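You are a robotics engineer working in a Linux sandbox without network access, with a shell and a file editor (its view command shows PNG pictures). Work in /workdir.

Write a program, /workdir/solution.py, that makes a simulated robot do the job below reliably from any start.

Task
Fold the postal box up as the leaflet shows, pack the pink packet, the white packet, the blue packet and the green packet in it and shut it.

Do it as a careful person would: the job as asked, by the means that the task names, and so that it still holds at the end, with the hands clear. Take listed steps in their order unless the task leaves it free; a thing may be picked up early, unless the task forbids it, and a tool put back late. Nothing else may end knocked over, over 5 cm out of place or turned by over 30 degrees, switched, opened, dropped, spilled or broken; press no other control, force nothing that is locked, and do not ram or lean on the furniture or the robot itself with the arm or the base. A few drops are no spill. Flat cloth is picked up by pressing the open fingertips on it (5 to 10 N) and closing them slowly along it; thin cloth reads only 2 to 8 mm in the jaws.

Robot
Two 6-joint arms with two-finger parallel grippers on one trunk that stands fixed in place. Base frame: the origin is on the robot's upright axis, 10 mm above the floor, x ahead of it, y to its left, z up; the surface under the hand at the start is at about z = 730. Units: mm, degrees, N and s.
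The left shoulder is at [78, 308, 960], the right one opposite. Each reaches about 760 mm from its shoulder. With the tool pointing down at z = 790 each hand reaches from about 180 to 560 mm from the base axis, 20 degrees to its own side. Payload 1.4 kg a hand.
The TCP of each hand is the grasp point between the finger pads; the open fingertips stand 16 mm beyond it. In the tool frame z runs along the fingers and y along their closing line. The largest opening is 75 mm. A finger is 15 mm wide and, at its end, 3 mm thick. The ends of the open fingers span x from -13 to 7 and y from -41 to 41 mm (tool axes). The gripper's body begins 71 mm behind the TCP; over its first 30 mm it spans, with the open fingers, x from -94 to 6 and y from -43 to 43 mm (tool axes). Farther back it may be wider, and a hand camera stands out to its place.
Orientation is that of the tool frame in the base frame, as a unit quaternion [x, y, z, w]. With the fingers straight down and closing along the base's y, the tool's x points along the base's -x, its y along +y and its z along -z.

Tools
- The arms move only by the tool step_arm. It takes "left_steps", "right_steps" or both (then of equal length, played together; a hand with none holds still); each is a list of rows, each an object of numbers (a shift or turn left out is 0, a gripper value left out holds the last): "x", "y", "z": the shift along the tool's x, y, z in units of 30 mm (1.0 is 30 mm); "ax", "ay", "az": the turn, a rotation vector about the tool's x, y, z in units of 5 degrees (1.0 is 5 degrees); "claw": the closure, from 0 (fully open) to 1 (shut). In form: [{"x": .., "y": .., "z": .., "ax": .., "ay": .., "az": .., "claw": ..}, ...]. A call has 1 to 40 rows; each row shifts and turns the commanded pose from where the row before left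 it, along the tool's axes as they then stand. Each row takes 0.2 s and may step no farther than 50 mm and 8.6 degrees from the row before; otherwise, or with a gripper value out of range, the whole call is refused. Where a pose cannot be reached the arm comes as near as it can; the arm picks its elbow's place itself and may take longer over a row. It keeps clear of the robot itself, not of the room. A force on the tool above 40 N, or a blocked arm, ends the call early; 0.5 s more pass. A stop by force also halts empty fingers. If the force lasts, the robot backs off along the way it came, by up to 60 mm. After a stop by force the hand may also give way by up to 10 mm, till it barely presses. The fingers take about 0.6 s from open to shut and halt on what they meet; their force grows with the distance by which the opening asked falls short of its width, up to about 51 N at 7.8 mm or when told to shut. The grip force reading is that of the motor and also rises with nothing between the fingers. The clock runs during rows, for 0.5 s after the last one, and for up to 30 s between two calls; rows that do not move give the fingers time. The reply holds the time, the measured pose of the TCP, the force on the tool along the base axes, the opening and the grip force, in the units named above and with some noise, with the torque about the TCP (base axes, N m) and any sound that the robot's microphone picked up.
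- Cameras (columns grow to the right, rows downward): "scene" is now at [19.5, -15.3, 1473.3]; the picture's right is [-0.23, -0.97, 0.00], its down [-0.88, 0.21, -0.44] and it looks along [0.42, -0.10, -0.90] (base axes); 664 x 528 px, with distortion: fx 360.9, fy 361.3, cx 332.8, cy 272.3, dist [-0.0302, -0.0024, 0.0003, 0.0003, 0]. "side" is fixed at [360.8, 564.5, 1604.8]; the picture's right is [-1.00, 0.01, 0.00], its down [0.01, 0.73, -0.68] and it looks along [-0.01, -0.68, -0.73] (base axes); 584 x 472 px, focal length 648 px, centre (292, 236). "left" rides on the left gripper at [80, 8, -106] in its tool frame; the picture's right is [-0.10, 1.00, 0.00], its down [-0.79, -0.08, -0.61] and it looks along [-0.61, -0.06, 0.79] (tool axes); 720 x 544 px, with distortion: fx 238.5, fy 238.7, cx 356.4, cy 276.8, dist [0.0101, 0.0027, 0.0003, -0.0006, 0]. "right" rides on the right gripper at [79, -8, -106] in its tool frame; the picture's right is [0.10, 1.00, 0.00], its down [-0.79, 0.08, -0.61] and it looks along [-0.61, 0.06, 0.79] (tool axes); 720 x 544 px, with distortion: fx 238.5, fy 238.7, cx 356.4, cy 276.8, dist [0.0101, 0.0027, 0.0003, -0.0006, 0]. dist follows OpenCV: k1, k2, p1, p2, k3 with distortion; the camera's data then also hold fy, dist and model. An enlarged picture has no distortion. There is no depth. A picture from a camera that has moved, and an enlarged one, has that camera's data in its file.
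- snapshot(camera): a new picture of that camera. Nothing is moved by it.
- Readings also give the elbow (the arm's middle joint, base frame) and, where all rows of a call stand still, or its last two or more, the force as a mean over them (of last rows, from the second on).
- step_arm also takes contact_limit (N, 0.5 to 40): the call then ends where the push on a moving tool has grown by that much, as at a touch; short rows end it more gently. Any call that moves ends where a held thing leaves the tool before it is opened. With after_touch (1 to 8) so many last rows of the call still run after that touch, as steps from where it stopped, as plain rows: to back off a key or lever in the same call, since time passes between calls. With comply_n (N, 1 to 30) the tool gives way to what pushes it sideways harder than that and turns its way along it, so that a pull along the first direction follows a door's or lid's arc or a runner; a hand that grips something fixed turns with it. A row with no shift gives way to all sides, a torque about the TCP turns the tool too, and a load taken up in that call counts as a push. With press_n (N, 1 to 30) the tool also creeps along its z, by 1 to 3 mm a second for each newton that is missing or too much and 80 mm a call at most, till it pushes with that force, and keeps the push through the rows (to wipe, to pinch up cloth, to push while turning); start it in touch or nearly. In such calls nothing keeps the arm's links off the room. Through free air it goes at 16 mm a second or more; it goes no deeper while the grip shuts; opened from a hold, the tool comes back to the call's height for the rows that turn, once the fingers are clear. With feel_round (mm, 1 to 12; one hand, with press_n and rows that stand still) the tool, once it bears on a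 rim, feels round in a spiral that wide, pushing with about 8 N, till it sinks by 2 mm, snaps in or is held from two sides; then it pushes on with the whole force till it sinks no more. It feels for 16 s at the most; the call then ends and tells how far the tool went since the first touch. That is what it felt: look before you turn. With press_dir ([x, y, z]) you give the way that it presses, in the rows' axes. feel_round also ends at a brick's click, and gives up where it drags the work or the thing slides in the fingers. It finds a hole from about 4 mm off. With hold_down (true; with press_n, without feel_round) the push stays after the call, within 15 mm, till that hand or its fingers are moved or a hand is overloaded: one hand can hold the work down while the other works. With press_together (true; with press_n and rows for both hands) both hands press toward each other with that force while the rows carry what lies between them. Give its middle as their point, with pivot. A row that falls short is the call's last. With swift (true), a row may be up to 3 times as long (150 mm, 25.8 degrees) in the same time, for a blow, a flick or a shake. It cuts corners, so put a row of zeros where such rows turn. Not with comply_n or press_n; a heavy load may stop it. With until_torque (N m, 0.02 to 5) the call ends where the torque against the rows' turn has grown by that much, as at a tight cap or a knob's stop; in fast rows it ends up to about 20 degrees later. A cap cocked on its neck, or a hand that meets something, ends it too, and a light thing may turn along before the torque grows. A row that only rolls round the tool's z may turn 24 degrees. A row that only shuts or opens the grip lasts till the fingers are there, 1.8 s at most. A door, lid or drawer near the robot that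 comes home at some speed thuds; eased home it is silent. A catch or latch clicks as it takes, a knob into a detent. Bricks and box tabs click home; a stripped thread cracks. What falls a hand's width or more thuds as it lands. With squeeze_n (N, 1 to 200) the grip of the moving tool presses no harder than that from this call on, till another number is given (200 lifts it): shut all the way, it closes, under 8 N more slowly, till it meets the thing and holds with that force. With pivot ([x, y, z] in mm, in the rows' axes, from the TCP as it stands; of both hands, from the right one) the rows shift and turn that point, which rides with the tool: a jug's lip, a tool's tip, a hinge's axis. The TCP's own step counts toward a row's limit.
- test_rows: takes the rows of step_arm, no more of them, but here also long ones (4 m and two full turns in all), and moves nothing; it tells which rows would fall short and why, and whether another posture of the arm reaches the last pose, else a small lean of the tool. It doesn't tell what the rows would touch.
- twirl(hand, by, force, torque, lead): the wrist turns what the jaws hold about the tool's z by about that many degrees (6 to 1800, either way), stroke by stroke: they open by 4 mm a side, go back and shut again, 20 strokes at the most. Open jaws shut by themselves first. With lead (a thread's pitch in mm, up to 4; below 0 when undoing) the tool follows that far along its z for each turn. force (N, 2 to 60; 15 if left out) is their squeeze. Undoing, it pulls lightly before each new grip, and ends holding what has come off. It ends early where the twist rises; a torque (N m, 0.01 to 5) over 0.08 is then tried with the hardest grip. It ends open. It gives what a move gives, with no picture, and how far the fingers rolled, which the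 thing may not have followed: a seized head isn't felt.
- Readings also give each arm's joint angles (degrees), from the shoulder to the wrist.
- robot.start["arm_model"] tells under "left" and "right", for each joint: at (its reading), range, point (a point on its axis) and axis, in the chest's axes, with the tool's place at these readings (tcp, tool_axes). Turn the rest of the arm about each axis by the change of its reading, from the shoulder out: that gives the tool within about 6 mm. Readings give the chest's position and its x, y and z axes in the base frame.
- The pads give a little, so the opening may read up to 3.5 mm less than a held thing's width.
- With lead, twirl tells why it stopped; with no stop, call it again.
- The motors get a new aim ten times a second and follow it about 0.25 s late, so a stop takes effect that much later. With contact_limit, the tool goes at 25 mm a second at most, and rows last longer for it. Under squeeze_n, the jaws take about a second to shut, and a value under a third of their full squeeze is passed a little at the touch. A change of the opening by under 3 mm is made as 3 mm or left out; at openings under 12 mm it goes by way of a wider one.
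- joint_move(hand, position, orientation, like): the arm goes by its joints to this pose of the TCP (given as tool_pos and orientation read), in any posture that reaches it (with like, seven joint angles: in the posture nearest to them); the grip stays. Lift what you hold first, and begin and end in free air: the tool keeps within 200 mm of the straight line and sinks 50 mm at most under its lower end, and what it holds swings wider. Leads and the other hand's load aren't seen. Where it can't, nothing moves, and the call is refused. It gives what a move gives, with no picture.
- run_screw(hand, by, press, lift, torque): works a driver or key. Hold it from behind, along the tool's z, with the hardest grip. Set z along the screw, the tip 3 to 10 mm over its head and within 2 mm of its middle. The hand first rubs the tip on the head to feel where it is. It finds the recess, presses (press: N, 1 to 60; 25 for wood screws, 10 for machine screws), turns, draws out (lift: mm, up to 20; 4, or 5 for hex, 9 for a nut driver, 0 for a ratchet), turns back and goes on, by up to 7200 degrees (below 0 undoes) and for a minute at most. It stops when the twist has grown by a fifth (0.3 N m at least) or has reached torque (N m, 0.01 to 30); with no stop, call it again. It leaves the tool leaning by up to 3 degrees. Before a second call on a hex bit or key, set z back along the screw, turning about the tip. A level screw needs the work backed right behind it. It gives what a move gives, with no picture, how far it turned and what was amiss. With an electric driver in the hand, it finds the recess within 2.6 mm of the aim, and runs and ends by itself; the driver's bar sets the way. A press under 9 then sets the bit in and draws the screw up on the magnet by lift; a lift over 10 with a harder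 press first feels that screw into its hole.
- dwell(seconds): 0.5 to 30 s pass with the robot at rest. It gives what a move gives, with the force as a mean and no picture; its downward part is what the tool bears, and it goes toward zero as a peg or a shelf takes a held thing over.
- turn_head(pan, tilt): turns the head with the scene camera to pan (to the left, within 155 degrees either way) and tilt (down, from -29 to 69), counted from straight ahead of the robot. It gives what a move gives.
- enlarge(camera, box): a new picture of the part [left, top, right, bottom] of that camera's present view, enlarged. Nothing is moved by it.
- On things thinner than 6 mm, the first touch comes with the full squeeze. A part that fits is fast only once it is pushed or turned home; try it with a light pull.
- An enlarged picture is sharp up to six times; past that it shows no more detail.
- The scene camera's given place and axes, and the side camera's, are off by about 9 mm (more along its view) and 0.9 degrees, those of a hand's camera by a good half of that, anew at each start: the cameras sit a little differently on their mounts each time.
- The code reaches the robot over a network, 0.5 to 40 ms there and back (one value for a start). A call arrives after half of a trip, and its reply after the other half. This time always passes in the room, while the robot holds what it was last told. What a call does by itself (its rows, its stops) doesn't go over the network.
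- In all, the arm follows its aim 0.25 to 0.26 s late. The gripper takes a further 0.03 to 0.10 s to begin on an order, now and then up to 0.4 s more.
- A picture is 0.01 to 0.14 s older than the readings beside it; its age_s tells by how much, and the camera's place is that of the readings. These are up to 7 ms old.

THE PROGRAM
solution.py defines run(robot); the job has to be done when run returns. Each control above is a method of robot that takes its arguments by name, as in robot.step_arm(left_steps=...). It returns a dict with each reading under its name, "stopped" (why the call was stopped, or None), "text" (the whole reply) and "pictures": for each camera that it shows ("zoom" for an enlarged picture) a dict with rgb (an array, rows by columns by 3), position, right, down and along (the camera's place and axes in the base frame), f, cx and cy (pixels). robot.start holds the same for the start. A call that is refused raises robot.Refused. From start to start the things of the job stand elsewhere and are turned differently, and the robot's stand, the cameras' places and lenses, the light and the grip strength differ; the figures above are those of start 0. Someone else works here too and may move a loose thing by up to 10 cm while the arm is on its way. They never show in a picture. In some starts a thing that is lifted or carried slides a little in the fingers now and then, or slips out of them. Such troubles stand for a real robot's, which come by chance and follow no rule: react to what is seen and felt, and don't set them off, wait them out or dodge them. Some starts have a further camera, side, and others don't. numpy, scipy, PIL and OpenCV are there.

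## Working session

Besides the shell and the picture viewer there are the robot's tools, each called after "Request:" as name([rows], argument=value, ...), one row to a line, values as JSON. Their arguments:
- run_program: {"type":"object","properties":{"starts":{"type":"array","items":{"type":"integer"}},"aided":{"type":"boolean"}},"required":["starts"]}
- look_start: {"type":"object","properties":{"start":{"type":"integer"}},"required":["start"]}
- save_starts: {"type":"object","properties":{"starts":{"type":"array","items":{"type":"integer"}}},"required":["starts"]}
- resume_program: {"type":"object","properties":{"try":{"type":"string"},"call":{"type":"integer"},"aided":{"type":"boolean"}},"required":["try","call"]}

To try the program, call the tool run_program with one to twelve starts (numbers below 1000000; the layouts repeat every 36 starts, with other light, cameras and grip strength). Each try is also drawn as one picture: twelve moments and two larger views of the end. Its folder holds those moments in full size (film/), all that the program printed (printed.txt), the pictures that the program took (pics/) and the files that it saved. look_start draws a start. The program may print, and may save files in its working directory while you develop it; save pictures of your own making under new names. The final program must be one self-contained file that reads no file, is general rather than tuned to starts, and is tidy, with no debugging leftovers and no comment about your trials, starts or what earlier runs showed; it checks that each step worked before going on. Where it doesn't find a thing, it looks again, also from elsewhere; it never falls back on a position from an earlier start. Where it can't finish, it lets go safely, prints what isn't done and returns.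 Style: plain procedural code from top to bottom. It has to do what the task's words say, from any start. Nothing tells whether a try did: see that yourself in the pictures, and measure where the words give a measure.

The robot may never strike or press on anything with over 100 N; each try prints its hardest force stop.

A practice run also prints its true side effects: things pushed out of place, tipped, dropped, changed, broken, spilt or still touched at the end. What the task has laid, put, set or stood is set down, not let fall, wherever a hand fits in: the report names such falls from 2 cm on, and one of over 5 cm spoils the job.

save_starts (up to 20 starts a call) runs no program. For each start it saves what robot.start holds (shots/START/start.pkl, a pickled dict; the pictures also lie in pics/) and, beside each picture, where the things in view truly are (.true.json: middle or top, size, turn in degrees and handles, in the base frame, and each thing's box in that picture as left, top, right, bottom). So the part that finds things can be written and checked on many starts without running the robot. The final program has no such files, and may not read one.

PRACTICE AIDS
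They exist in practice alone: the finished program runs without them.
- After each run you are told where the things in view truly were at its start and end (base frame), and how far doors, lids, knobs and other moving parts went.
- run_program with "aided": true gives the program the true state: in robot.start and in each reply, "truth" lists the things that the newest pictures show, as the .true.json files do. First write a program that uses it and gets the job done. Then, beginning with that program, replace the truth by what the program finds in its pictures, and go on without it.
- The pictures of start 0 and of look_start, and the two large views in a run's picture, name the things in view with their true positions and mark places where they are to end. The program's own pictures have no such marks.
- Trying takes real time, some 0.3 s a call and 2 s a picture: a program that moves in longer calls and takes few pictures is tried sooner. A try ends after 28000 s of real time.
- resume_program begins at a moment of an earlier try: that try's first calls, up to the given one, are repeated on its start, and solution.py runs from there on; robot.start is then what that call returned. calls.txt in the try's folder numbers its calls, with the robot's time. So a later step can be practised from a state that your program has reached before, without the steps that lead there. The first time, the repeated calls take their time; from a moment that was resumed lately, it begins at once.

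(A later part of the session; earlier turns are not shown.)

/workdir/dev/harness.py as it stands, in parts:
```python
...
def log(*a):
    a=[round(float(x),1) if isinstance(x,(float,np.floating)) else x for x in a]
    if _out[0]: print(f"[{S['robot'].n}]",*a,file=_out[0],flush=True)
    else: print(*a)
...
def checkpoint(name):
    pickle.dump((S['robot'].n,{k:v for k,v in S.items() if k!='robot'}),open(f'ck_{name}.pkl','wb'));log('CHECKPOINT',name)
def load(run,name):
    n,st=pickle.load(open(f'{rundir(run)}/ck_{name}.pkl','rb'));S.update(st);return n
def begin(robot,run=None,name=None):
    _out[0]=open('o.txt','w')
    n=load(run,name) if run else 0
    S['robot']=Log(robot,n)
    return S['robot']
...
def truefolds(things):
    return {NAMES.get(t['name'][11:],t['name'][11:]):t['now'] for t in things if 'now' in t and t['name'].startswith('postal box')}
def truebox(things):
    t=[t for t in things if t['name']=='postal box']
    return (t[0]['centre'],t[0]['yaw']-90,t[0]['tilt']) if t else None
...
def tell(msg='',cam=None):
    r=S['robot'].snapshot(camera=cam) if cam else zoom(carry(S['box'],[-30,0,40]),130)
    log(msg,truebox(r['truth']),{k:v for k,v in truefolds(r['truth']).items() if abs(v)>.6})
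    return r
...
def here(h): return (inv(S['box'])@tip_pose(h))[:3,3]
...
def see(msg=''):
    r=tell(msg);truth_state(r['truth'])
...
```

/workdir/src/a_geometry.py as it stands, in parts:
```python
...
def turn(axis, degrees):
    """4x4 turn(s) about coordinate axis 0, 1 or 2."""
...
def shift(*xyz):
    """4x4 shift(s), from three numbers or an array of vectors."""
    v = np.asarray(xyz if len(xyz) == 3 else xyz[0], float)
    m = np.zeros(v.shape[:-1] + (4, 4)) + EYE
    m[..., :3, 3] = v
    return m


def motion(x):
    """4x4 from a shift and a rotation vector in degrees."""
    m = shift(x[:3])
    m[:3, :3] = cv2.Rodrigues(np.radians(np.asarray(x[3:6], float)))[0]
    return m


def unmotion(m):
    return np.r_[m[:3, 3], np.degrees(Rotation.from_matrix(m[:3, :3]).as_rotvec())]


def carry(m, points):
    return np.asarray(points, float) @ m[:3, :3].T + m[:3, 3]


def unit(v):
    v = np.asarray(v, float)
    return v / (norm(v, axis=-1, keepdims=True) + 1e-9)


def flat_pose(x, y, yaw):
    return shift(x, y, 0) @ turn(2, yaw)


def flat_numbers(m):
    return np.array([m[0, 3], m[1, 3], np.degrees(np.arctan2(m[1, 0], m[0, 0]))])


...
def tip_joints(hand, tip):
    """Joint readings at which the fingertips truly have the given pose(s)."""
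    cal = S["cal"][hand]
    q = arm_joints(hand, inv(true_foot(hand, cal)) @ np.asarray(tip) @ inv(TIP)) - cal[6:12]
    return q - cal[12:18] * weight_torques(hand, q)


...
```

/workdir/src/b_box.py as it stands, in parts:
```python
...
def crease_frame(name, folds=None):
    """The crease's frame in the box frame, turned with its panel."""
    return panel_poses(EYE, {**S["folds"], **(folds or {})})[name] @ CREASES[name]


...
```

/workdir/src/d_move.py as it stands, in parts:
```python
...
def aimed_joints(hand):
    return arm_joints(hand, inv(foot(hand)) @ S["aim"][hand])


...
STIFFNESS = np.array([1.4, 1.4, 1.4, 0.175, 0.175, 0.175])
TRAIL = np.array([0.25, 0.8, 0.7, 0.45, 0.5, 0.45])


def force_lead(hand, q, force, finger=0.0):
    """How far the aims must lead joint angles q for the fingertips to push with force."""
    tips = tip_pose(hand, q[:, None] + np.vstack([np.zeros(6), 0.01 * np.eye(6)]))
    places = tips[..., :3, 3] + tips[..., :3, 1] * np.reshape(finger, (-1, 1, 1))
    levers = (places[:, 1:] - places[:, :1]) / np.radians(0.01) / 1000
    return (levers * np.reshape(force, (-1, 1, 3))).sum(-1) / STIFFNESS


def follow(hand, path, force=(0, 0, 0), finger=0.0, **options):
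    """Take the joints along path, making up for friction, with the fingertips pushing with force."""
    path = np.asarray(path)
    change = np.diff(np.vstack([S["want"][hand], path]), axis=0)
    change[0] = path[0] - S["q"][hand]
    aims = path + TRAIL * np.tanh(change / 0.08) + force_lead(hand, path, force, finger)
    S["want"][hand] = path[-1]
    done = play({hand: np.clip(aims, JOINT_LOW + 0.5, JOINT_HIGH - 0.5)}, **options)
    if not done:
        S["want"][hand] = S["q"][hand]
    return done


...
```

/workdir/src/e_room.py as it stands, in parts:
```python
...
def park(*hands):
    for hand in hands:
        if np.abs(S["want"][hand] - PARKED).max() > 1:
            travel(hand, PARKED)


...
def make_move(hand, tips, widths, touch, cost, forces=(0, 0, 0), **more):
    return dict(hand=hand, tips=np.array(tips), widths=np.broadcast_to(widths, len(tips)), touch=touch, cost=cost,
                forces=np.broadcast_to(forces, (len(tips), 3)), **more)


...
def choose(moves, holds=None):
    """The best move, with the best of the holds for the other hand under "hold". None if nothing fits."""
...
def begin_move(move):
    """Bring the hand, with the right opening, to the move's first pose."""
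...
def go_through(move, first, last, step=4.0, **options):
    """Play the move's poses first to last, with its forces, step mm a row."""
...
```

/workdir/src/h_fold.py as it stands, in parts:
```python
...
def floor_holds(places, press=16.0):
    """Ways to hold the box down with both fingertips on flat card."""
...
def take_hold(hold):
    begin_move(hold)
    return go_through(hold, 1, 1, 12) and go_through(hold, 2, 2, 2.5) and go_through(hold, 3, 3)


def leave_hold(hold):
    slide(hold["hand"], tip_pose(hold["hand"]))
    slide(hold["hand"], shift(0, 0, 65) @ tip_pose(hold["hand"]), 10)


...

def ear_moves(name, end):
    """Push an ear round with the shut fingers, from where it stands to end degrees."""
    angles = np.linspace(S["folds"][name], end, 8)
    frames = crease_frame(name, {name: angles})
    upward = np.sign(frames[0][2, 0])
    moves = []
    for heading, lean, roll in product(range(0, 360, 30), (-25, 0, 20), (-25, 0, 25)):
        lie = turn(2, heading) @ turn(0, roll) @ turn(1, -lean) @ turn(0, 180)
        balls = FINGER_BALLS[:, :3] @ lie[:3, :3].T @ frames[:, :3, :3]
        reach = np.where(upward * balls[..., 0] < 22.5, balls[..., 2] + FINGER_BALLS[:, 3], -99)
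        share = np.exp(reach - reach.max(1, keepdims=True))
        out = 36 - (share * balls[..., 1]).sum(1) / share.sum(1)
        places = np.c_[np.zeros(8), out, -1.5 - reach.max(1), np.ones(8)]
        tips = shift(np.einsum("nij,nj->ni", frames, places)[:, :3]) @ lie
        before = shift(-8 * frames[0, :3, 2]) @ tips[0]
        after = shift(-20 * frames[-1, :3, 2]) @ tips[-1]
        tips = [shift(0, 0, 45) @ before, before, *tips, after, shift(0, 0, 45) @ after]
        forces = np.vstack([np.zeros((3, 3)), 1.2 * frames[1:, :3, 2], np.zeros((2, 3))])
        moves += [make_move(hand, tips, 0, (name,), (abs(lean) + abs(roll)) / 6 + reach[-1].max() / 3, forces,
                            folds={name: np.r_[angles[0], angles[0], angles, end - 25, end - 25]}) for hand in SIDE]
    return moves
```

```bash
cd /workdir; cat dev/harness.py; cat solution.py; cat runs/012_start25/solution.py
```

```text
# dev harness: loads src/*.py into one namespace, logs calls, checkpoints state
import glob,pickle,os,sys,time,copy
import numpy as np
np.set_printoptions(precision=1,suppress=True,linewidth=200)
for _f in sorted(glob.glob('/workdir/src/[a-z]_*.py')): exec(compile(open(_f).read(),_f,'exec'))
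_out=[None]
def log(*a):
    a=[round(float(x),1) if isinstance(x,(float,np.floating)) else x for x in a]
    if _out[0]: print(f"[{S['robot'].n}]",*a,file=_out[0],flush=True)
    else: print(*a)
class Log:
    def __init__(s,robot,n=0):
        s.r=robot;s.start=robot.start;s.Refused=robot.Refused;s.n=n;s.truth=robot.start.get('truth')
        s.f=open('log.pkl','wb');pickle.dump((n,'start',{},robot.start),s.f)
    def __getattr__(s,n):
        def f(**k):
            s.n+=1
            r=getattr(s.r,n)(**k);pickle.dump((s.n,n,k,r),s.f);s.f.flush();s.truth=r.get('truth')
            for l in r['text'].split('\n'):
                if 'sound' in l or 'click' in l or 'heard' in l or 'short' in l: log('TEXT',l)
            return r
        return f
def readlog(p):
    out=[]
    with open(rundir(p)+'/log.pkl','rb') as f:
        while True:
            try: out.append(pickle.load(f))
            except EOFError: return out
def rundir(p): return glob.glob(f'/workdir/runs/{int(p):03d}_*')[0]
def checkpoint(name):
    pickle.dump((S['robot'].n,{k:v for k,v in S.items() if k!='robot'}),open(f'ck_{name}.pkl','wb'));log('CHECKPOINT',name)
def load(run,name):
    n,st=pickle.load(open(f'{rundir(run)}/ck_{name}.pkl','rb'));S.update(st);return n
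def begin(robot,run=None,name=None):
    _out[0]=open('o.txt','w')
    n=load(run,name) if run else 0
    S['robot']=Log(robot,n)
    return S['robot']
NAMES={'front wall':'front','wall top':'top','inner wall':'inner','back wall':'back','lid flap':'flap','left lid wing':'left wing','right lid wing':'right wing'}
def truefolds(things):
    return {NAMES.get(t['name'][11:],t['name'][11:]):t['now'] for t in things if 'now' in t and t['name'].startswith('postal box')}
def truebox(things):
    t=[t for t in things if t['name']=='postal box']
    return (t[0]['centre'],t[0]['yaw']-90,t[0]['tilt']) if t else None
def zoom(at,half=110):
    pic=S['scene_picture'];x,y=to_pixels(pic,carry(inv(S['scene']),at)).astype(int).tolist()
    return S['robot'].enlarge(camera='scene',box=[x-half,y-int(half*.79),x+half,y+int(half*.79)])
def tell(msg='',cam=None):
    r=S['robot'].snapshot(camera=cam) if cam else zoom(carry(S['box'],[-30,0,40]),130)
    log(msg,truebox(r['truth']),{k:v for k,v in truefolds(r['truth']).items() if abs(v)>.6})
    return r
DOWN=turn(1,180)
def ori(heading,lean,side=0,roll=0):
    # box frame; fingers lean toward heading by lean; roll 0: camera side faces heading
    return turn(2,heading)@turn(1,-lean)@turn(0,side)@turn(0,180)@turn(2,roll)
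def at(p,R): return S['box']@shift(np.array(p,float))@R
def here(h): return (inv(S['box'])@tip_pose(h))[:3,3]
def jm(h,q):
    if np.shape(q)==(4,4): q=tip_joints(h,q)
    assert joint_room(q)>-8,q
    a=S['want'][h];n=int(np.abs(q-a).max()/6)+1
    follow(h,np.linspace(a,q,n+1)[1:])
def st(h,m=''): log(m,h,'tip',here(h),'want',(inv(S['box'])@tip_pose(h,S['want'][h]))[:3,3],'dq',S['q'][h]-S['want'][h],'F',S['box'][:3,:3].T@S['reply'][h+'_ft_force'],S['width'][h],S['reply'][h+'_finger_force'])
PARK=np.array([-45,10,80,80,90,0.])
def bf(*f): return S['box'][:3,:3]@f
def sync(r):
    c,yaw,_=truebox(r['truth']);S['box']=flat_pose(c[0],c[1],yaw)
def truth_state(things):
    S.setdefault('folds',{n:0. for n in CREASES});S.setdefault('packets',{});S.setdefault('obstacles',[])
    S['folds'].update(truefolds(things))
    if truebox(things): c,yaw,_=truebox(things);S['box']=flat_pose(c[0],c[1],yaw)
    for t in things:
        if t['name']=='packet':
            n=min(PACKETS,key=lambda n:norm(np.sort(PACKETS[n])-np.sort(t['size'])));S['packets'][n]=flat_pose(*t['centre'][:2],t['yaw'])
def true_leaflet(t):
    F=flat_pose(*t['centre'][:2],t['yaw'])
    if F[:2,1]@F[:2,3]<0: F=F@turn(2,180)
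    return [(F@shift(0,-96,0)@turn(0,60)@shift(0,152,-60),(210,152,60))]
def see(msg=''):
    r=tell(msg);truth_state(r['truth'])
def sidez(half=120,at=(0,0,40)):
    x,y=to_pixels(S['side_picture'],carry(inv(S['side'])@S['box'],at)).astype(int).tolist()
    return S['robot'].enlarge(camera='side',box=[max(x-half,0),max(0,y-int(half*.8)),min(x+half,583),min(471,y+int(half*.8))])
exec(open('/workdir/dev/harness.py').read())
def run(robot):
    robot=begin(robot,12,'cal');see()
    S['obstacles']=true_leaflet({'centre': [721.0, -131.0, 867.0],'yaw': -140.0})
    for name in ('left side','right side'):
        for k in range(4):
            a=S['folds'][name]
            if a>80: break
            S['dwell']=20 if name[0]=='r' and a>8 else .5
            log(pinch_up(name,48,42 if a<8 else 118));see()
    park('left','right');see()
    checkpoint('sides')
exec(open('/workdir/dev/harness.py').read())
def run(robot):
    robot=begin(robot);r=robot.start
    S.update(q={},width={},aim={h:read_tcp(r,h) for h in SIDE},cal={h:CAL_MEAN.copy() for h in SIDE})
    take_readings(r);S['want']=dict(S['q'])
    S['mount']={h:inv(read_tcp(r,h))@stated_pose(r['pictures'][h]) for h in SIDE}
    c,yaw,_=truebox(r['truth']);S['table_z']=c[2]-1.5;S['box']=B=flat_pose(c[0],c[1],yaw)
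    for h in SIDE: jm(h,PARK);set_jaws(h,0)
    robot.turn_head(pan=0,tilt=62)
    pic=S['scene_picture']=robot.snapshot(camera='scene')['pictures']['scene']
    view,tr=fit_rim(pic,inv(shift(0,0,-S['table_z'])@stated_pose(pic))@B);S['scene']=B@inv(view)
    pic=zoom(carry(B,[-80,0,0]),160)['pictures']['zoom']
    view,tr=fit_rim(pic,view,(6,4,3));S['scene']=B@inv(view)
    pic=S['side_picture']=robot.snapshot(camera='side')['pictures']['side']
    view,tr=fit_rim(pic,inv(shift(0,0,-S['table_z'])@stated_pose(pic))@B);S['side']=B@inv(view)
    rng=np.random.default_rng(2);c=B[:3,3];S['sights']={}
    for h in SIDE:
        s=SIDE[h];sights=S['sights'][h]=[]
        while len(sights)<14:
            az=np.degrees(np.arctan2(c[1]-300*s,c[0]-60))
            R=turn(2,az)@turn(1,rng.uniform(-50,25))@turn(0,rng.uniform(-40,40))@turn(2,rng.uniform(-100,100))@DOWN
            d=carry(R,[-.3,0,.95])
            if d[2]>-.6: continue
            p=c+[rng.uniform(-120,120),rng.uniform(-150,150),0]-d*rng.uniform(180,280)-carry(R,[80,0,-122])
            q=tip_joints(h,shift(p)@R)
            if joint_room(q)<5 or p[2]<45 or p[0]<280 or true_frames(h,q)[3][0,3]<230: continue
            if tip_pose(h,np.linspace(aimed_joints(h),q,20))[:,2,3].min()<35: continue
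            jm(h,q);take_readings(robot.dwell(seconds=.5))
            pic=robot.snapshot(camera=h)['pictures'][h]
            C=hand_camera(h,S['q'][h])
            view,tr=fit_rim(pic,inv(C)@B)
            sights.append((S['q'][h],pic,tr,B))
            t=tip_pose(h)
            log(h,len(tr[0]),(B@inv(view)@inv(C)@t)[:3,3]-t[:3,3],round(fit_arm(h,sights),3)*100,S['q'][h]-q)
        log(S['cal'][h].round(2).tolist())
        jm(h,PARK)
    checkpoint('cal')
    # pictures of the hand
    h='right'
    def sz(at,half):
        x,y=to_pixels(S['side_picture'],carry(inv(S['side']),at)).astype(int).tolist()
        robot.enlarge(camera='side',box=[x-half,y-int(half*.8),x+half,y+int(half*.8)])
    for w in (0,75):
        set_jaws(h,w)
        for q in ([-20,15,100,35,90,0],[-20,15,100,35,90,90],[-20,15,100,35,90,-90],[-20,15,100,35,90,45],[-20,15,100,35,90,-45],[-40,25,90,65,90,0],[-40,25,90,65,90,90]):
            jm(h,np.array(q,float));take_readings(robot.dwell(seconds=.5))
            p=carry(tip_pose(h),[0,0,-80]);log(q,p)
            zoom(p,100);sz(p,110)
```

View /workdir/start0/pics/000_side.png

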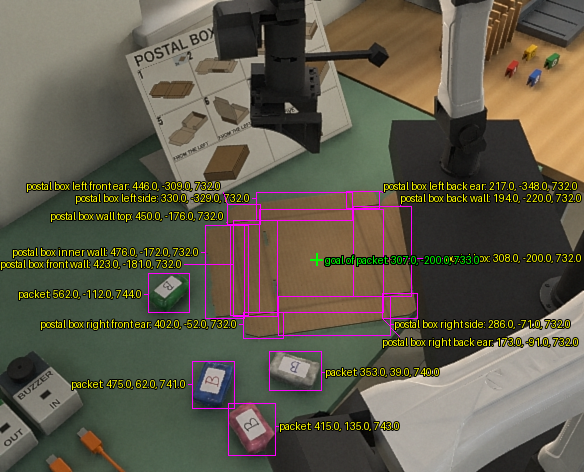

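```bash
cd /workdir; ls runs/021_start25 runs/021_start25/pics; cat dev/mont.py; cat dev/o; ls runs/003_start20/pics runs/004_start20/pics | head -50
```

```text
runs/021_start25:
calls.txt
ck_sides.pkl
film
film.png
log.pkl
o.txt
pics
printed.txt
solution.py

runs/021_start25/pics:
118_zoom.json
118_zoom.png
130_right.json
130_right.png
133_zoom.json
133_zoom.png
143_right.json
143_right.png
147_zoom.json
147_zoom.png
157_right.json
157_right.png
160_zoom.json
160_zoom.png
171_right.json
171_right.png
174_zoom.json
174_zoom.png
186_left.json
186_left.png
190_zoom.json
190_zoom.png
199_left.json
199_left.png
203_zoom.json
203_zoom.png
215_right.json
215_right.png
218_zoom.json
218_zoom.png
228_right.json
228_right.png
231_zoom.json
231_zoom.png
233_zoom.json
233_zoom.png
import sys,glob,cv2,numpy as np
run=sys.argv[1];pat=sys.argv[2] if len(sys.argv)>2 else '*';sel=sys.argv[3] if len(sys.argv)>3 else ':'
cols=int(sys.argv[4]) if len(sys.argv)>4 else 3;W=int(sys.argv[5]) if len(sys.argv)>5 else 500
crop=eval(sys.argv[6]) if len(sys.argv)>6 else None
d=sorted(glob.glob('/workdir/runs/*'),key=lambda x:int(x.split('/')[-1].split('_')[0]))[-1] if run=='last' else glob.glob(f'/workdir/runs/{run}*')[0] if '_' in run else glob.glob(f'/workdir/runs/{int(run):03d}_*')[0]
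f=sorted(sum([glob.glob(f'{d}/pics/*{p}.png')+glob.glob(f'{d}/*_{p}.jpg') for p in pat.split(',')],[]),key=lambda x:(int(x.split('/')[-1].split('_')[0]),x))
f=eval(f'f[{sel}]') if ':' in sel else [f[int(i)] for i in sel.split(',')]
ims=[]
for x in f:
    im=cv2.imread(x)
    if crop and not 'zoom' in x: im=im[crop[1]:crop[3],crop[0]:crop[2]]
    im=cv2.resize(im,(W,int(W*.79)),interpolation=cv2.INTER_AREA if im.shape[1]>W else cv2.INTER_CUBIC);im=(255*(im/255.)**.65).astype('u1')
    cv2.putText(im,x.split('/')[-1][:-4],(4,16),0,.5,(0,255,255),1);ims.append(im)
while len(ims)%cols: ims.append(ims[0]*0)
cv2.imwrite('/workdir/dev/a.png',np.vstack([np.hstack(ims[i:i+cols]) for i in range(0,len(ims),cols)]));print(d,len(f))
#!/bin/bash
d=$(ls -dv /workdir/runs/* | tail -1); echo $d; cat $d/o.txt
runs/003_start20/pics:
000_left.json
000_left.png
000_right.json
000_right.png
000_scene.json
000_scene.png
000_side.json
000_side.png

runs/004_start20/pics:
000_left.json
000_left.png
000_right.json
000_right.png
000_scene.json
000_scene.png
000_side.json
000_side.png
034_scene.json
034_scene.png
```

```bash
cd /workdir; ls runs/*/pics/*zoom.png | head -30; ls pics; dev/o | tail -60
```

```text
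runs/005_start20/pics/036_zoom.png
runs/005_start20/pics/037_zoom.png
runs/005_start20/pics/038_zoom.png
runs/005_start20/pics/039_zoom.png
runs/005_start20/pics/040_zoom.png
runs/005_start20/pics/041_zoom.png
runs/006_start25/pics/006_zoom.png
runs/006_start25/pics/010_zoom.png
runs/006_start25/pics/016_zoom.png
runs/006_start25/pics/022_zoom.png
runs/006_start25/pics/027_zoom.png
runs/006_start25/pics/033_zoom.png
runs/006_start25/pics/039_zoom.png
runs/006_start25/pics/045_zoom.png
runs/006_start25/pics/051_zoom.png
runs/006_start25/pics/057_zoom.png
runs/006_start25/pics/063_zoom.png
runs/006_start25/pics/069_zoom.png
runs/006_start25/pics/084_zoom.png
runs/006_start25/pics/089_zoom.png
runs/006_start25/pics/095_zoom.png
runs/006_start25/pics/101_zoom.png
runs/006_start25/pics/107_zoom.png
runs/006_start25/pics/112_zoom.png
runs/006_start25/pics/118_zoom.png
runs/006_start25/pics/124_zoom.png
runs/006_start25/pics/129_zoom.png
runs/006_start25/pics/135_zoom.png
runs/006_start25/pics/141_zoom.png
runs/006_start25/pics/155_zoom.png
/workdir/runs/021_start25
[95]  ([399.0, -1.0, 736.0], 61.0, 0) {}
[95] pinch left side right 56.6 [ 27.9  67.4  51.2  58.   85.2 -29.1]
[100] press right tip [ -24.7 -121.1   -1. ] want [ -22.1 -121.     2.3] dq [-0.1 -0.3  1.4 -1.   0.2 -0.1] F [ 5.7 -3.6 20.7] 75.0 0.0
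[102] shut right tip [ -22.4 -115.1   -0.8] want [ -22.1 -119.     2.4] dq [ 0.2 -0.1  0.9 -0.5 -0.4  0.1] F [ 1.9 -6.3 16.4] 71.0 8.2
[104] up right tip [ -25.4 -107.6   12.8] want [ -22.1 -112.9   18.5] dq [-0.2 -0.   0.8  0.1 -1.9 -0.1] F [ 2.5 -5.7 17.8] 64.0 8.3
[105] up ([399.0, -1.0, 736.0], 61.0, 0) {'left side': 40.9}
[107] True
[108]  ([398.0, -1.0, 736.0], 61.0, 0) {'left side': 16.7}
[108] pinch left side right 56.6 [ 27.9  67.1  51.8  57.7  85.2 -29.1]
[112] press right tip [ -23.2 -121.3   -0.5] want [ -22.1 -121.     2.3] dq [-0.   0.1  0.4 -0.4  0.3 -0. ] F [-4.4  4.  17.2] 74.9 0.0
[114] shut right tip [ -21.2 -115.6    0. ] want [ -22.1 -118.     2.4] dq [ 0.2 -0.4  1.4 -1.3 -0.3  0.1] F [ 3.7 -5.  15.8] 67.9 6.7
[116] up right tip [ -21.8 -104.8   13.8] want [-22.1 -93.6  11.1] dq [-1.  -0.   0.  -1.6  0.6 -1.2] F [ 0.9 -6.6 18.5] 41.9 6.6
[117] up ([386.0, 5.0, 736.0], 62.0, 0) {'left side': 57.0}
[119] True
[120]  ([380.0, 8.0, 736.0], 62.0, 0) {'left side': 28.0}
[120] pinch left side right 56.6 [ 29.9  64.   58.   54.5  85.3 -28.1]
[124] press right tip [ -23.6 -121.    -0.4] want [ -22.1 -121.     2.3] dq [ 0.1  0.2  0.4 -0.3  0.4  0.1] F [ 0.8  0.3 16.8] 74.9 0.6
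[126] shut right tip [ -21.9 -113.6   -0.2] want [ -22.1 -116.2    2.5] dq [ 0.1 -0.2  1.  -0.9 -0.5  0.1] F [ 1.4 -2.9 14.9] 63.7 6.1
[128] up right tip [ -21.9 -102.6   12.1] want [-22.1 -93.6  11.1] dq [-0.9  0.1 -0.  -1.3  0.3 -0.6] F [-0.9 -7.  17.9] 36.9 9.8
[129] up ([368.0, 13.0, 736.0], 63.0, 0) {'left side': 73.0}
[131] True
[132]  ([361.0, 16.0, 736.0], 63.0, 0) {'left side': 37.9}
[132] pinch left side right 58.5 [ 33.6  68.1  49.5  58.5  85.4 -25.4]
[136] press right tip [   2.9 -120.2   -0.6] want [   5.9 -121.     2.3] dq [ 0.  -0.1  1.  -0.4  0.3 -0. ] F [-3.   1.5 16.4] 74.9 0.1
[138] shut right tip [   4.  -106.9    0.1] want [   5.9 -113.9    2.5] dq [ 0.3 -0.7  1.9 -0.8 -0.5  1.2] F [ 5.6 -6.6 15.2] 49.1 3.4
[140] up right tip [  3.8 -91.    7.8] want [  5.9 -93.6  11.1] dq [-0.1 -0.1  0.5  0.  -1.   0.1] F [-0.5 -3.6 18.3] 26.7 0.1
[141] up ([362.0, 16.0, 736.0], 63.0, 0) {'left side': 114.2}
[143] True
[144]  ([355.0, 19.0, 736.0], 64.0, 0) {'left side': 60.3}
[144] pinch right side left 44.2 [ 25.6  28.9 136.6  15.3  70.6  88.9]
[150] press left tip [ 27.3 124.1   0.4] want [ 24.2 121.1   2.9] dq [-0.1  0.1  0.1  0.4  0.9 -0.2] F [-0.3  1.4 19.3] 75.0 0.0
[152] shut left tip [ 27.7 117.2   1. ] want [ 24.2 119.1   3. ] dq [-0.3  0.2 -0.1 -0.4  0.7 -0.1] F [-0.1  8.5 23.5] 69.5 15.3
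[154] up left tip [ 26.8 106.3  15. ] want [ 24.2 112.7  19.1] dq [-0.1  0.4 -0.6 -1.1  0.7  0.5] F [ 0.6  5.5 21.1] 57.7 0.1
[155] up ([354.0, 19.0, 736.0], 64.0, 0) {'right side': 3.6, 'left side': 60.3}
[157] True
[158]  ([355.0, 18.0, 736.0], 64.0, 0) {'right side': 3.6, 'left side': 60.3}
[158] pinch right side left 49.2 [ 25.8  28.9 136.5  15.3  70.6  89.1]
[162] press left tip [ 26.4 126.6   1.1] want [ 24.2 121.1   2.9] dq [ 0.2 -0.   0.   1.2  1.  -0.1] F [ 0.6  4.4 25.1] 74.5 0.0
[164] shut left tip [ 27.  118.4   1.4] want [ 24.2 119.1   3. ] dq [-0.1  0.1 -0.1  0.   0.8  0.2] F [ 1.1  8.7 24.5] 65.4 14.5
[166] up left tip [ 26.5 112.4  15.3] want [ 24.2 113.4  17.7] dq [ 0.1  0.3 -0.3 -0.   0.9  0.6] F [-0.8  7.5 21.9] 60.8 9.0
[167] up ([355.0, 18.0, 736.0], 64.0, 0) {'right side': 37.7, 'left side': 60.3}
[169] True
[170]  ([356.0, 18.0, 736.0], 64.0, 0) {'right side': 15.1, 'left side': 60.3}
[170] pinch right side right 28.1 [64.2 55.3 74.5 44.3 91.7  3.7]
[175] press right tip [ 30.7 124.2  -0.8] want [ 33.9 121.    2.3] dq [ 0.3 -0.   0.9 -0.5 -0.3  0.4] F [-4.   0.9 18.5] 74.9 0.0
[177] shut right tip [ 30.8 118.3  -0.7] want [ 33.9 118.2   2.4] dq [0.3 0.3 0.3 0.  0.8 0.2] F [ 0.9  2.7 16.1] 64.1 8.7
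[179] up right tip [ 31.4 107.9  13.4] want [33.9 93.6 11.1] dq [ 1.4  0.2 -0.3  1.3 -0.8  0.1] F [-4.3  8.7 18. ] 42.8 10.8
[180] up ([364.0, 13.0, 736.0], 63.0, 0) {'right side': 56.0, 'left side': 60.0}
[182] True
[183]  ([369.0, 9.0, 736.0], 62.0, 0) {'right side': 30.3, 'left side': 60.0}
[183] pinch right side right 39.6 [62.  50.  84.8 39.3 91.7  3.5]
[187] press right tip [  5.1 122.5  -0.1] want [  5.9 121.    2.3] dq [ 0.1  0.8 -0.8  0.7 -0.3  0.1] F [-1.7 -1.6 13.7] 74.8 0.0
[189] shut right tip [  5.  115.9  -0.3] want [  5.9 115.7   2.5] dq [ 0.1  0.8 -0.7  0.6  0.3  0. ] F [-0.5  1.9 15.3] 62.7 6.7
[191] up right tip [  4.5 105.1  11.6] want [ 5.9 93.6 11.1] dq [ 1.   0.2  0.2  0.3 -1.   0.8] F [-3.2  8.7 17.8] 34.2 7.6
[192] up ([376.0, 5.0, 736.0], 62.0, 0) {'right side': 79.8, 'left side': 59.8}
[194] True
[195]  ([383.0, -2.0, 736.0], 61.0, 0) {'right side': 45.8, 'left side': 59.7}
[197]  ([383.0, -2.0, 736.0], 61.0, 0) {}
[197] CHECKPOINT sides
```

View /workdir/runs/021_start25/pics/233_zoom.png

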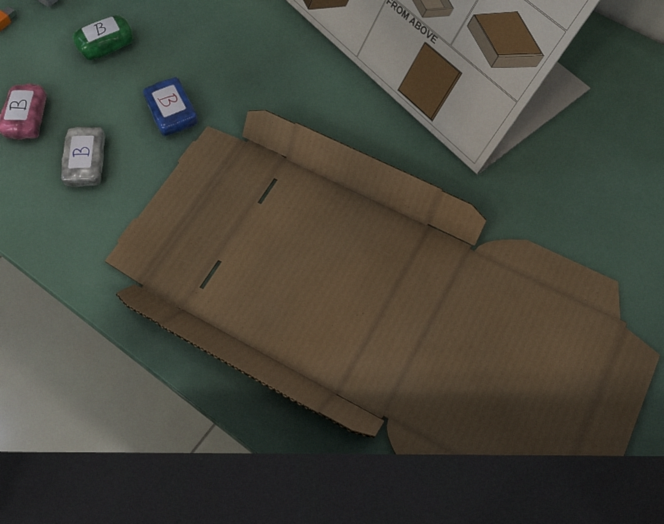

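```bash
cd /workdir; python3 - <<'E'
import json,glob
f=sorted(glob.glob('shots/25/pics/*scene*.true.json')+glob.glob('shots/25/*scene*.true.json'))
d=json.load(open(f[0]))
for t in (d if isinstance(d,list) else d.get('things',d)): print(t)
E
cat runs/021_start25/printed.txt | tail -20; ls runs/005_start20/pics
```

```text
{'name': 'postal box', 'centre': [399.0, -1.0, 736.0], 'size': [213.0, 183.0, 3.0], 'yaw': 151.0, 'tilt': 0, 'foot_top_z': [735.0, 738.0], 'box': [287, 248, 384, 340]}
{'name': 'packet', 'centre': [579.0, 335.0, 748.0], 'size': [70.0, 44.0, 26.0], 'yaw': -2.0, 'tilt': 0, 'foot_top_z': [735.0, 761.0], 'box': [216, 222, 236, 244]}
{'name': 'postal box inside', 'top': [398.0, -2.0, 738.0], 'size': [186.0, 146.0], 'yaw': 151.0}
{'name': 'packet', 'centre': [517.0, 255.0, 744.0], 'size': [72.0, 42.0, 19.0], 'yaw': 3.0, 'tilt': 0, 'foot_top_z': [735.0, 754.0], 'box': [240, 239, 258, 263]}
{'name': 'packet', 'centre': [587.0, 162.0, 745.0], 'size': [66.0, 46.0, 21.0], 'yaw': -153.0, 'tilt': 0, 'foot_top_z': [735.0, 756.0], 'box': [273, 220, 294, 243]}
{'name': 'packet', 'centre': [694.0, 255.0, 749.0], 'size': [68.0, 42.0, 28.0], 'yaw': -61.0, 'tilt': 0, 'foot_top_z': [735.0, 763.0], 'box': [246, 195, 270, 214]}
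{'name': 'postal box back wall', 'centre': [344.0, -103.0, 736.0], 'moves': 'turns', 'axis': [-0.88, 0.48, 0.0], 'pivot': [355.0, -81.0, 736.0], 'now': -0.0, 'shut_open': [90.0, 0.0], 'box': [348, 274, 392, 349]}
{'name': 'postal box right back ear', 'centre': [229.0, -40.0, 736.0], 'handles': [[223.0, -60.0, 736.0]], 'moves': 'turns', 'axis': [-0.88, 0.48, 0.0], 'pivot': [241.0, -16.0, 736.0], 'now': 0.0, 'shut_open': [90.0, 0.0], 'box': [338, 340, 367, 363]}
{'name': 'postal box lid', 'centre': [291.0, -200.0, 736.0], 'moves': 'turns', 'axis': [-0.88, 0.48, 0.0], 'pivot': [332.0, -124.0, 736.0], 'now': 0.0, 'shut_open': [90.0, 0.0], 'box': [367, 284, 462, 371]}
{'name': 'postal box right side', 'centre': [284.0, 61.0, 736.0], 'moves': 'turns', 'axis': [0.48, 0.88, 0.0], 'pivot': [305.0, 50.0, 736.0], 'now': 0.0, 'shut_open': [90.0, 0.0], 'box': [278, 307, 347, 356]}
{'name': 'postal box right lid wing', 'centre': [183.0, -145.0, 736.0], 'handles': [[166.0, -148.0, 736.0]], 'moves': 'turns', 'axis': [0.48, 0.88, 0.0], 'pivot': [201.0, -151.0, 736.0], 'now': 0.0, 'shut_open': [90.0, 0.0], 'box': [368, 349, 410, 371]}
{'name': 'postal box left back ear', 'centre': [459.0, -164.0, 736.0], 'handles': [[440.0, -178.0, 736.0]], 'moves': 'turns', 'axis': [-0.88, 0.48, 0.0], 'pivot': [472.0, -141.0, 736.0], 'now': 0.0, 'shut_open': [90.0, 0.0], 'box': [384, 270, 407, 281]}
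{'name': 'postal box left side', 'centre': [514.0, -63.0, 736.0], 'moves': 'turns', 'axis': [-0.48, -0.88, 0.0], 'pivot': [493.0, -52.0, 736.0], 'now': 0.0, 'shut_open': [90.0, 0.0], 'box': [328, 236, 386, 274]}
{'name': 'postal box right front ear', 'centre': [340.0, 165.0, 736.0], 'handles': [[355.0, 183.0, 736.0]], 'moves': 'turns', 'axis': [0.88, -0.48, 0.0], 'pivot': [326.0, 139.0, 736.0], 'now': -0.0, 'shut_open': [90.0, 0.0], 'box': [261, 298, 287, 321]}
{'name': 'postal box left lid wing', 'centre': [395.0, -260.0, 736.0], 'handles': [[402.0, -276.0, 736.0]], 'moves': 'turns', 'axis': [-0.48, -0.88, 0.0], 'pivot': [381.0, -249.0, 736.0], 'now': 0.0, 'shut_open': [90.0, 0.0], 'box': [403, 280, 459, 311]}
{'name': 'postal box front wall', 'centre': [454.0, 101.0, 736.0], 'moves': 'turns', 'axis': [0.88, -0.48, 0.0], 'pivot': [443.0, 80.0, 736.0], 'now': -0.0, 'shut_open': [90.0, 0.0], 'box': [271, 241, 327, 306]}
035_scene.json
035_scene.png
036_zoom.json
036_zoom.png
037_zoom.json
037_zoom.png
038_zoom.json
038_zoom.png
039_zoom.json
039_zoom.png
040_zoom.json
040_zoom.png
041_zoom.json
041_zoom.png
```

```bash
cd /workdir; python3 dev/mont.py 5 zoom 0:6 3 520
```

```text
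/workdir/runs/005_start20 6
```

View /workdir/dev/a.png

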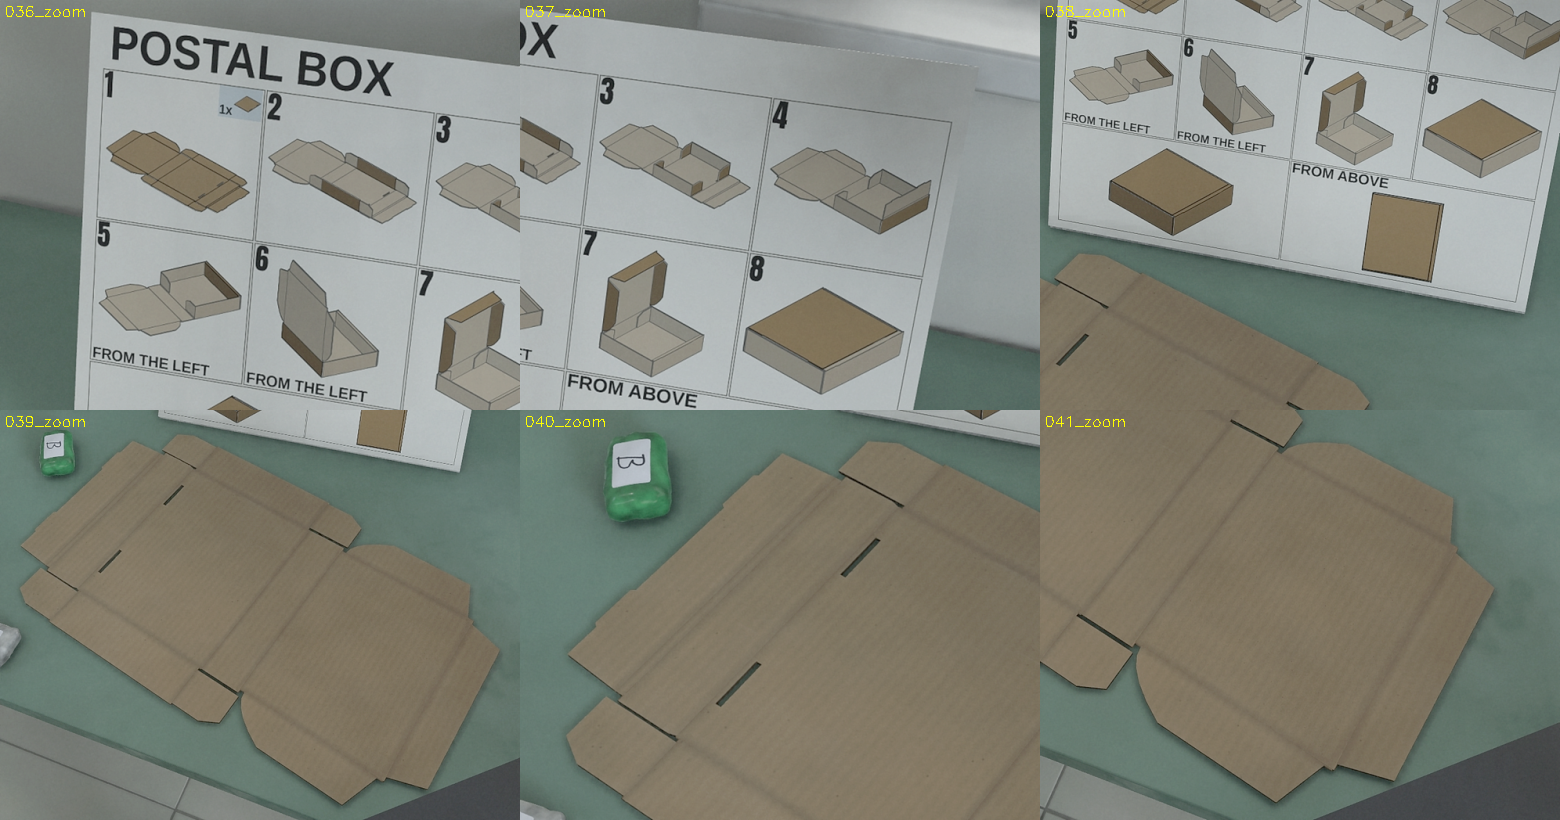

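```bash
cd /workdir; python3 - <<'E'
import re
p='src/h_fold.py';s=open(p).read()
s=s[:s.index('def ear_moves')]+'''def list_finger_edges():
    """Points along the four long edges of the shut fingers."""
    depth = np.r_[0:30:1.5, 30:71:4]
    half = np.interp(depth, (0, 28, 70), (2, 6, 24))
    back = np.interp(depth, (0, 48, 60, 68), (-5, -48, -65, -92))
    return np.vstack([np.c_[x + 0 * depth, y, -depth] for x in (7, back) for y in (half, -half)])


FINGER_EDGES = list_finger_edges()
LIES = np.array([turn(2, toward) @ turn(1, tilt) @ turn(2, spin - toward) @ turn(0, 180)
                 for tilt, every in ((0, 360), (18, 60), (35, 30), (50, 30), (65, 30))
                 for toward in range(0, 360, every) for spin in range(0, 360, 30)])


def crease_moment(name, degrees):
    """Rough moment (N mm) with which a crease resists being bent on to that angle."""
    length = np.ptp(carry(inv(CREASES[name]), np.c_[PANELS[name][3], np.zeros(len(PANELS[name][3]))])[:, 0])
    return 0.045 * length * np.clip(degrees - S["folds"][name], 0, 8 + 0.4 * np.abs(degrees))


def push_moves(name, folds, pushes, spots, shares=(0,), touch=()):
    """Push on a panel's outer face with the shut fingertips while the folds go through the given angles.
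    A spot is counted along and out from the crease; the hand turns by a share of what the panel turns."""
    frames = crease_frame(name, folds)
    count = len(frames)
    corners = carry(inv(CREASES[name]), np.c_[PANELS[name][3], np.zeros(len(PANELS[name][3]))])
    low, high = corners.min(0), corners.max(0)
    forces = np.vstack([np.zeros((2, 3)), np.reshape(pushes, (-1, 1)) * frames[:, :3, 2], np.zeros((2, 3))])
    padded = {key: np.r_[angles[0], angles[0], angles, angles[-1], angles[-1]] for key, angles in folds.items()}
    moves = []
    for share, (along, out) in product(shares, spots):
        spins = [motion(np.r_[0, 0, 0, share * unmotion(frame @ inv(frames[count // 2]))[3:]]) for frame in frames]
        lies = np.array(spins) @ LIES[:, None]
        lies = lies[lies[:, :, 2, 2].max(1) < 0]
        x, y, z = np.moveaxis(np.swapaxes(frames[:, :3, :3], 1, 2) @ lies[..., :3, :3] @ FINGER_EDGES.T, -2, 0)
        over = (x + along > low[0]) & (x + along < high[0]) & (y + out > low[1]) & (y + out < high[1])
        off = np.where(over, z, 0).max(-1)
        tips = shift((frames @ (along, out, -CARD / 2, 1))[:, :3] - off[..., None] * frames[:, :3, 2]) @ lies
        backward = unit(-frames[0, :3, 2] * (1, 1, frames[0, 2, 2] < 0) - 0.5 * tips[:, 0, :3, 2] * (1, 1, 0))
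        before = shift((12 + 14 * max(frames[0, 2, 2], 0)) * backward) @ tips[:, 0]
        after = shift(-15 * frames[-1, :3, 2]) @ tips[:, -1] @ shift(0, 0, -10)
        tips = np.concatenate([np.stack([shift(0, 0, 25) @ before @ shift(0, 0, -25), before], 1), tips,
                               np.stack([after, shift(0, 0, 30) @ after @ shift(0, 0, -25)], 1)], 1)
        sunk = np.maximum(1.5 - (tips[..., 2, :3] @ FINGER_EDGES.T).min(-1) - tips[..., 2, 3], 0)
        tips[..., 2, 3] += sunk
        across = norm(np.cross(tips[..., :3, 2], forces), axis=-1).max(1)
        costs = 1.5 * off.max(1) + 2 * across + 3 * sunk.max(1) + abs(along - spots[0][0]) / 15
        moves += [make_move(hand, tip, 0, ("table", name, *touch), cost, forces, folds=padded)
                  for tip, cost, worst in zip(tips, costs, off.max(1)) if worst < 18 for hand in SIDE]
    return moves


def bear_through(move, first, last):
    """Play poses one at a time, adding to the aims what the joints were held back by."""
    hand, hold = move["hand"], move.get("hold")
    lead, braced = np.zeros(6), np.zeros(3)
    for i in list(range(first, last + 1)) + [last]:
        brace = -0.6 * move["forces"][i] * (1, 1, 0)
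        if hold and norm(brace - braced) > 1.5:
            braced = brace
            follow(hold["hand"], [S["want"][hold["hand"]]], S["box"][:3, :3] @ (hold["forces"][-1] + brace))
        path = tip_joints(hand, S["box"] @ move["tips"][i:i + 1])
        if not follow(hand, path, S["box"][:3, :3] @ move["forces"][i], lead=lead):
            return False
        lead = np.clip(lead + 0.8 * (S["want"][hand] - S["q"][hand]), -MOST_LEAD, MOST_LEAD)
        trace(move, i)
    return True


def push(moves, holds):
    move = choose(moves, holds)
    if move is None:
        return False
    hand, hold = move["hand"], move.get("hold")
    log("push", hand, move["score"], move["cost"], move["path"][2], move["path"][-3], move["tips"][2][:3, 2], move["tips"][2][:3, 0])
    park(*SIDE)
    if hold:
        take_hold(hold)
    begin_move(move)
    last = len(move["tips"]) - 3
    if go_through(move, 1, 1, 10):
        bear_through(move, 2, last)
    tell("pushed")
    go_through(move, last + 1, last + 2, 6)
    if hold:
        leave_hold(hold)
    return True
'''
open(p,'w').write(s)
p='src/d_move.py';s=open(p).read()
s=s.replace("finger=0.0, **options):\n    \"\"\"Take the joints","finger=0.0, lead=0.0, **options):\n    \"\"\"Take the joints").replace("force_lead(hand, path, force, finger)\n    S[","force_lead(hand, path, force, finger) + lead\n    S[")
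s=s.replace("TRAIL = np.array([0.25, 0.8, 0.7, 0.45, 0.5, 0.45])\n","TRAIL = np.array([0.25, 0.8, 0.7, 0.45, 0.5, 0.45])\nMOST_LEAD = np.array([4, 4, 4, 12, 12, 4])\n")
open(p,'w').write(s)
E
cat >> dev/harness.py <<'E'
def felt(h):
    q=S['q'][h];J=np.array([force_lead(h,q[None],f)[0] for f in np.eye(3)]).T
    w=1/np.array([.3,.8,.7,.5,.5,.5])
    return S['box'][:3,:3].T@np.linalg.lstsq(J*w[:,None],(aimed_joints(h)-q)*w,rcond=None)[0]
def trace(move,i):
    if S.get('trace'):
        h=move['hand'];t=S['robot'].truth or [];f=truefolds(t);b=truebox(t)
        log(i,{k:(round(float(v[i])),f.get(k)) for k,v in move['folds'].items()},'err',here(h)-move['tips'][i][:3,3],'F',felt(h),'ff',move['forces'][i],flat_numbers(inv(S['box'])@flat_pose(*b[0][:2],b[1])) if b else '')
E
cat > solution.py <<'E'
exec(open('/workdir/dev/harness.py').read())
def run(robot):
    robot=begin(robot,21,'sides');see();S['trace']=1
    for name in ('left side','right side'):
        s=1 if name[0]=='r' else -1
        a=np.linspace(S['folds'][name],162,14)
        t=time.time()
        log(push(push_moves(name,{name:a},crease_moment(name,a)/35,[(0,35),(-40,35),(40,35)],(0,.3)),floor_holds([(x,y*s) for x in (-115,-50,50,115) for y in (-50,10)],20)));see()
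    park('left','right');see()
    checkpoint('sides')
E
cat > dev/t.py <<'E'
exec(open('/workdir/dev/harness.py').read())
load(21,'sides')
for name in ('left side','right side'):
    s=1 if name[0]=='r' else -1
    a=np.linspace(S['folds'][name],162,14)
    t=time.time()
    m=push_moves(name,{name:a},crease_moment(name,a)/35,[(0,35),(-40,35),(40,35)],(0,.3));print(len(m),time.time()-t)
    move=choose(m,floor_holds([(x,y*s) for x in (-115,-50,50,115) for y in (-50,10)],20));print(time.time()-t)
    if move: print(move['hand'],move['score'],move['cost'],move['path'][[2,-3]],move['tips'][2],move['hold']['tips'][2])
E
python3 dev/t.py
```

```text
2976 0.1575939655303955
0.8329787254333496
right 25.757930898210965 29.375635405131597 [[ 19.2  57.5  68.7  42.4  56.9 -34.5]
 [ 24.5  50.1  85.9  29.2  58.  -28.4]] [[  -0.9   -0.1    0.5    0. ]
 [   0.1    1.     0.3 -131.1]
 [  -0.5    0.3   -0.8   27.6]
 [   0.     0.     0.     1. ]] [[-1.   0.  -0.1 46. ]
 [ 0.   1.   0.  50. ]
 [ 0.1  0.  -1.   3.3]
 [ 0.   0.   0.   1. ]]
2300 0.139404296875
2.7150919437408447
left 5.030127249979699 40.45019472980196 [[ 27.3  19.4 145.6   2.   79.5  89.1]
 [ 27.5  29.2 128.9   8.8  79.5  89.3]] [[ -1.   -0.   -0.2  40. ]
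 [  0.    1.   -0.3 140.6]
 [  0.2  -0.3  -1.   17.1]
 [  0.    0.    0.    1. ]] [[   0.5    0.9    0.  -113. ]
 [   0.9   -0.5    0.1  -46.5]
 [   0.1    0.    -1.     3.3]
 [   0.     0.     0.     1. ]]
```

Request:
resume_program(try="021_start25", call=197, aided=true)

```text
start 25: the program ran to its end; ended at 443 s after 70 calls; force stops 0; side effects: none; picture: runs/022_start25/film.png
truly, at the start (base frame, mm): postal box middle [399.0, -1.0, 736.0], turned 151.0 degrees; packet middle [579.0, 335.0, 748.0], turned -2.0 degrees; postal box inside top [398.0, -2.0, 738.0], turned 151.0 degrees; packet middle [517.0, 255.0, 744.0], turned 3.0 degrees; packet middle [587.0, 162.0, 745.0], turned -153.0 degrees; packet middle [694.0, 255.0, 749.0], turned -61.0 degrees; postal box back wall middle [344.0, -103.0, 736.0], turned to -0.0 degrees (shut 90.0, open 0.0); postal box right back ear middle [229.0, -40.0, 736.0], turned to 0.0 degrees (shut 90.0, open 0.0); postal box lid middle [291.0, -200.0, 736.0], turned to 0.0 degrees (shut 90.0, open 0.0); postal box right side middle [284.0, 61.0, 736.0], turned to 0.0 degrees (shut 90.0, open 0.0); postal box right lid wing middle [183.0, -145.0, 736.0], turned to 0.0 degrees (shut 90.0, open 0.0); postal box left back ear middle [459.0, -164.0, 736.0], turned to 0.0 degrees (shut 90.0, open 0.0); postal box left side middle [514.0, -63.0, 736.0], turned to 0.0 degrees (shut 90.0, open 0.0); postal box right front ear middle [340.0, 165.0, 736.0], turned to -0.0 degrees (shut 90.0, open 0.0); postal box left lid wing middle [395.0, -260.0, 736.0], turned to 0.0 degrees (shut 90.0, open 0.0); postal box front wall middle [454.0, 101.0, 736.0], turned to -0.0 degrees (shut 90.0,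 open 0.0)
truly, at the end (base frame, mm): postal box middle [387.0, -2.0, 736.0], turned 150.0 degrees; packet middle [579.0, 335.0, 748.0], turned -2.0 degrees; postal box inside top [386.0, -3.0, 738.0], turned 150.0 degrees; packet middle [517.0, 255.0, 744.0], turned 3.0 degrees; packet middle [587.0, 162.0, 745.0], turned -153.0 degrees; packet middle [694.0, 255.0, 749.0], turned -61.0 degrees; plywood divider middle [93.0, -647.0, 793.0], turned -127.0 degrees; plywood divider middle [71.0, -677.0, 793.0], turned -127.0 degrees; postal box lid flap middle [219.0, -289.0, 736.0], turned to 0.0 degrees (shut 90.0, open 0.0); plywood divider middle [48.0, -708.0, 793.0], turned -127.0 degrees; postal box left lid wing middle [375.0, -261.0, 736.0], turned to 0.1 degrees (shut 90.0, open 0.0); plywood divider middle [25.0, -738.0, 793.0], turned -127.0 degrees; divider holder middle [48.0, -708.0, 747.0], turned -127.0 degrees; postal box lid middle [273.0, -197.0, 736.0], turned to 0.0 degrees (shut 90.0, open 0.0); plywood divider middle [3.0, -769.0, 793.0], turned -127.0 degrees
truly, parts that move: postal box back wall turns from 90 (shut) to 0 (open) degrees: -0 at the start, -0 to 2.8 on the way, -0 at the end; postal box right back ear turns from 90 (shut) to 0 (open) degrees: 0 at the start, -14.2 to 0 on the way, -3.5 at the end; postal box lid turns from 90 (shut) to 0 (open) degrees: 0 at the start, -0.1 to 0.1 on the way, 0 at the end; postal box right side turns from 90 (shut) to 0 (open) degrees: 0 at the start, 0 to 144.1 on the way, 79 at the end; postal box right lid wing turns from 90 (shut) to 0 (open) degrees: 0 at the start, 0 to 0 on the way, 0 at the end; postal box left back ear turns from 90 (shut) to 0 (open) degrees: 0 at the start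, -14.4 to 0 on the way, -2 at the end; postal box left side turns from 90 (shut) to 0 (open) degrees: 0 at the start, 0 to 141.7 on the way, 80.7 at the end; postal box right front ear turns from 90 (shut) to 0 (open) degrees: -0 at the start, -14 to 0.1 on the way, -3.3 at the end
```

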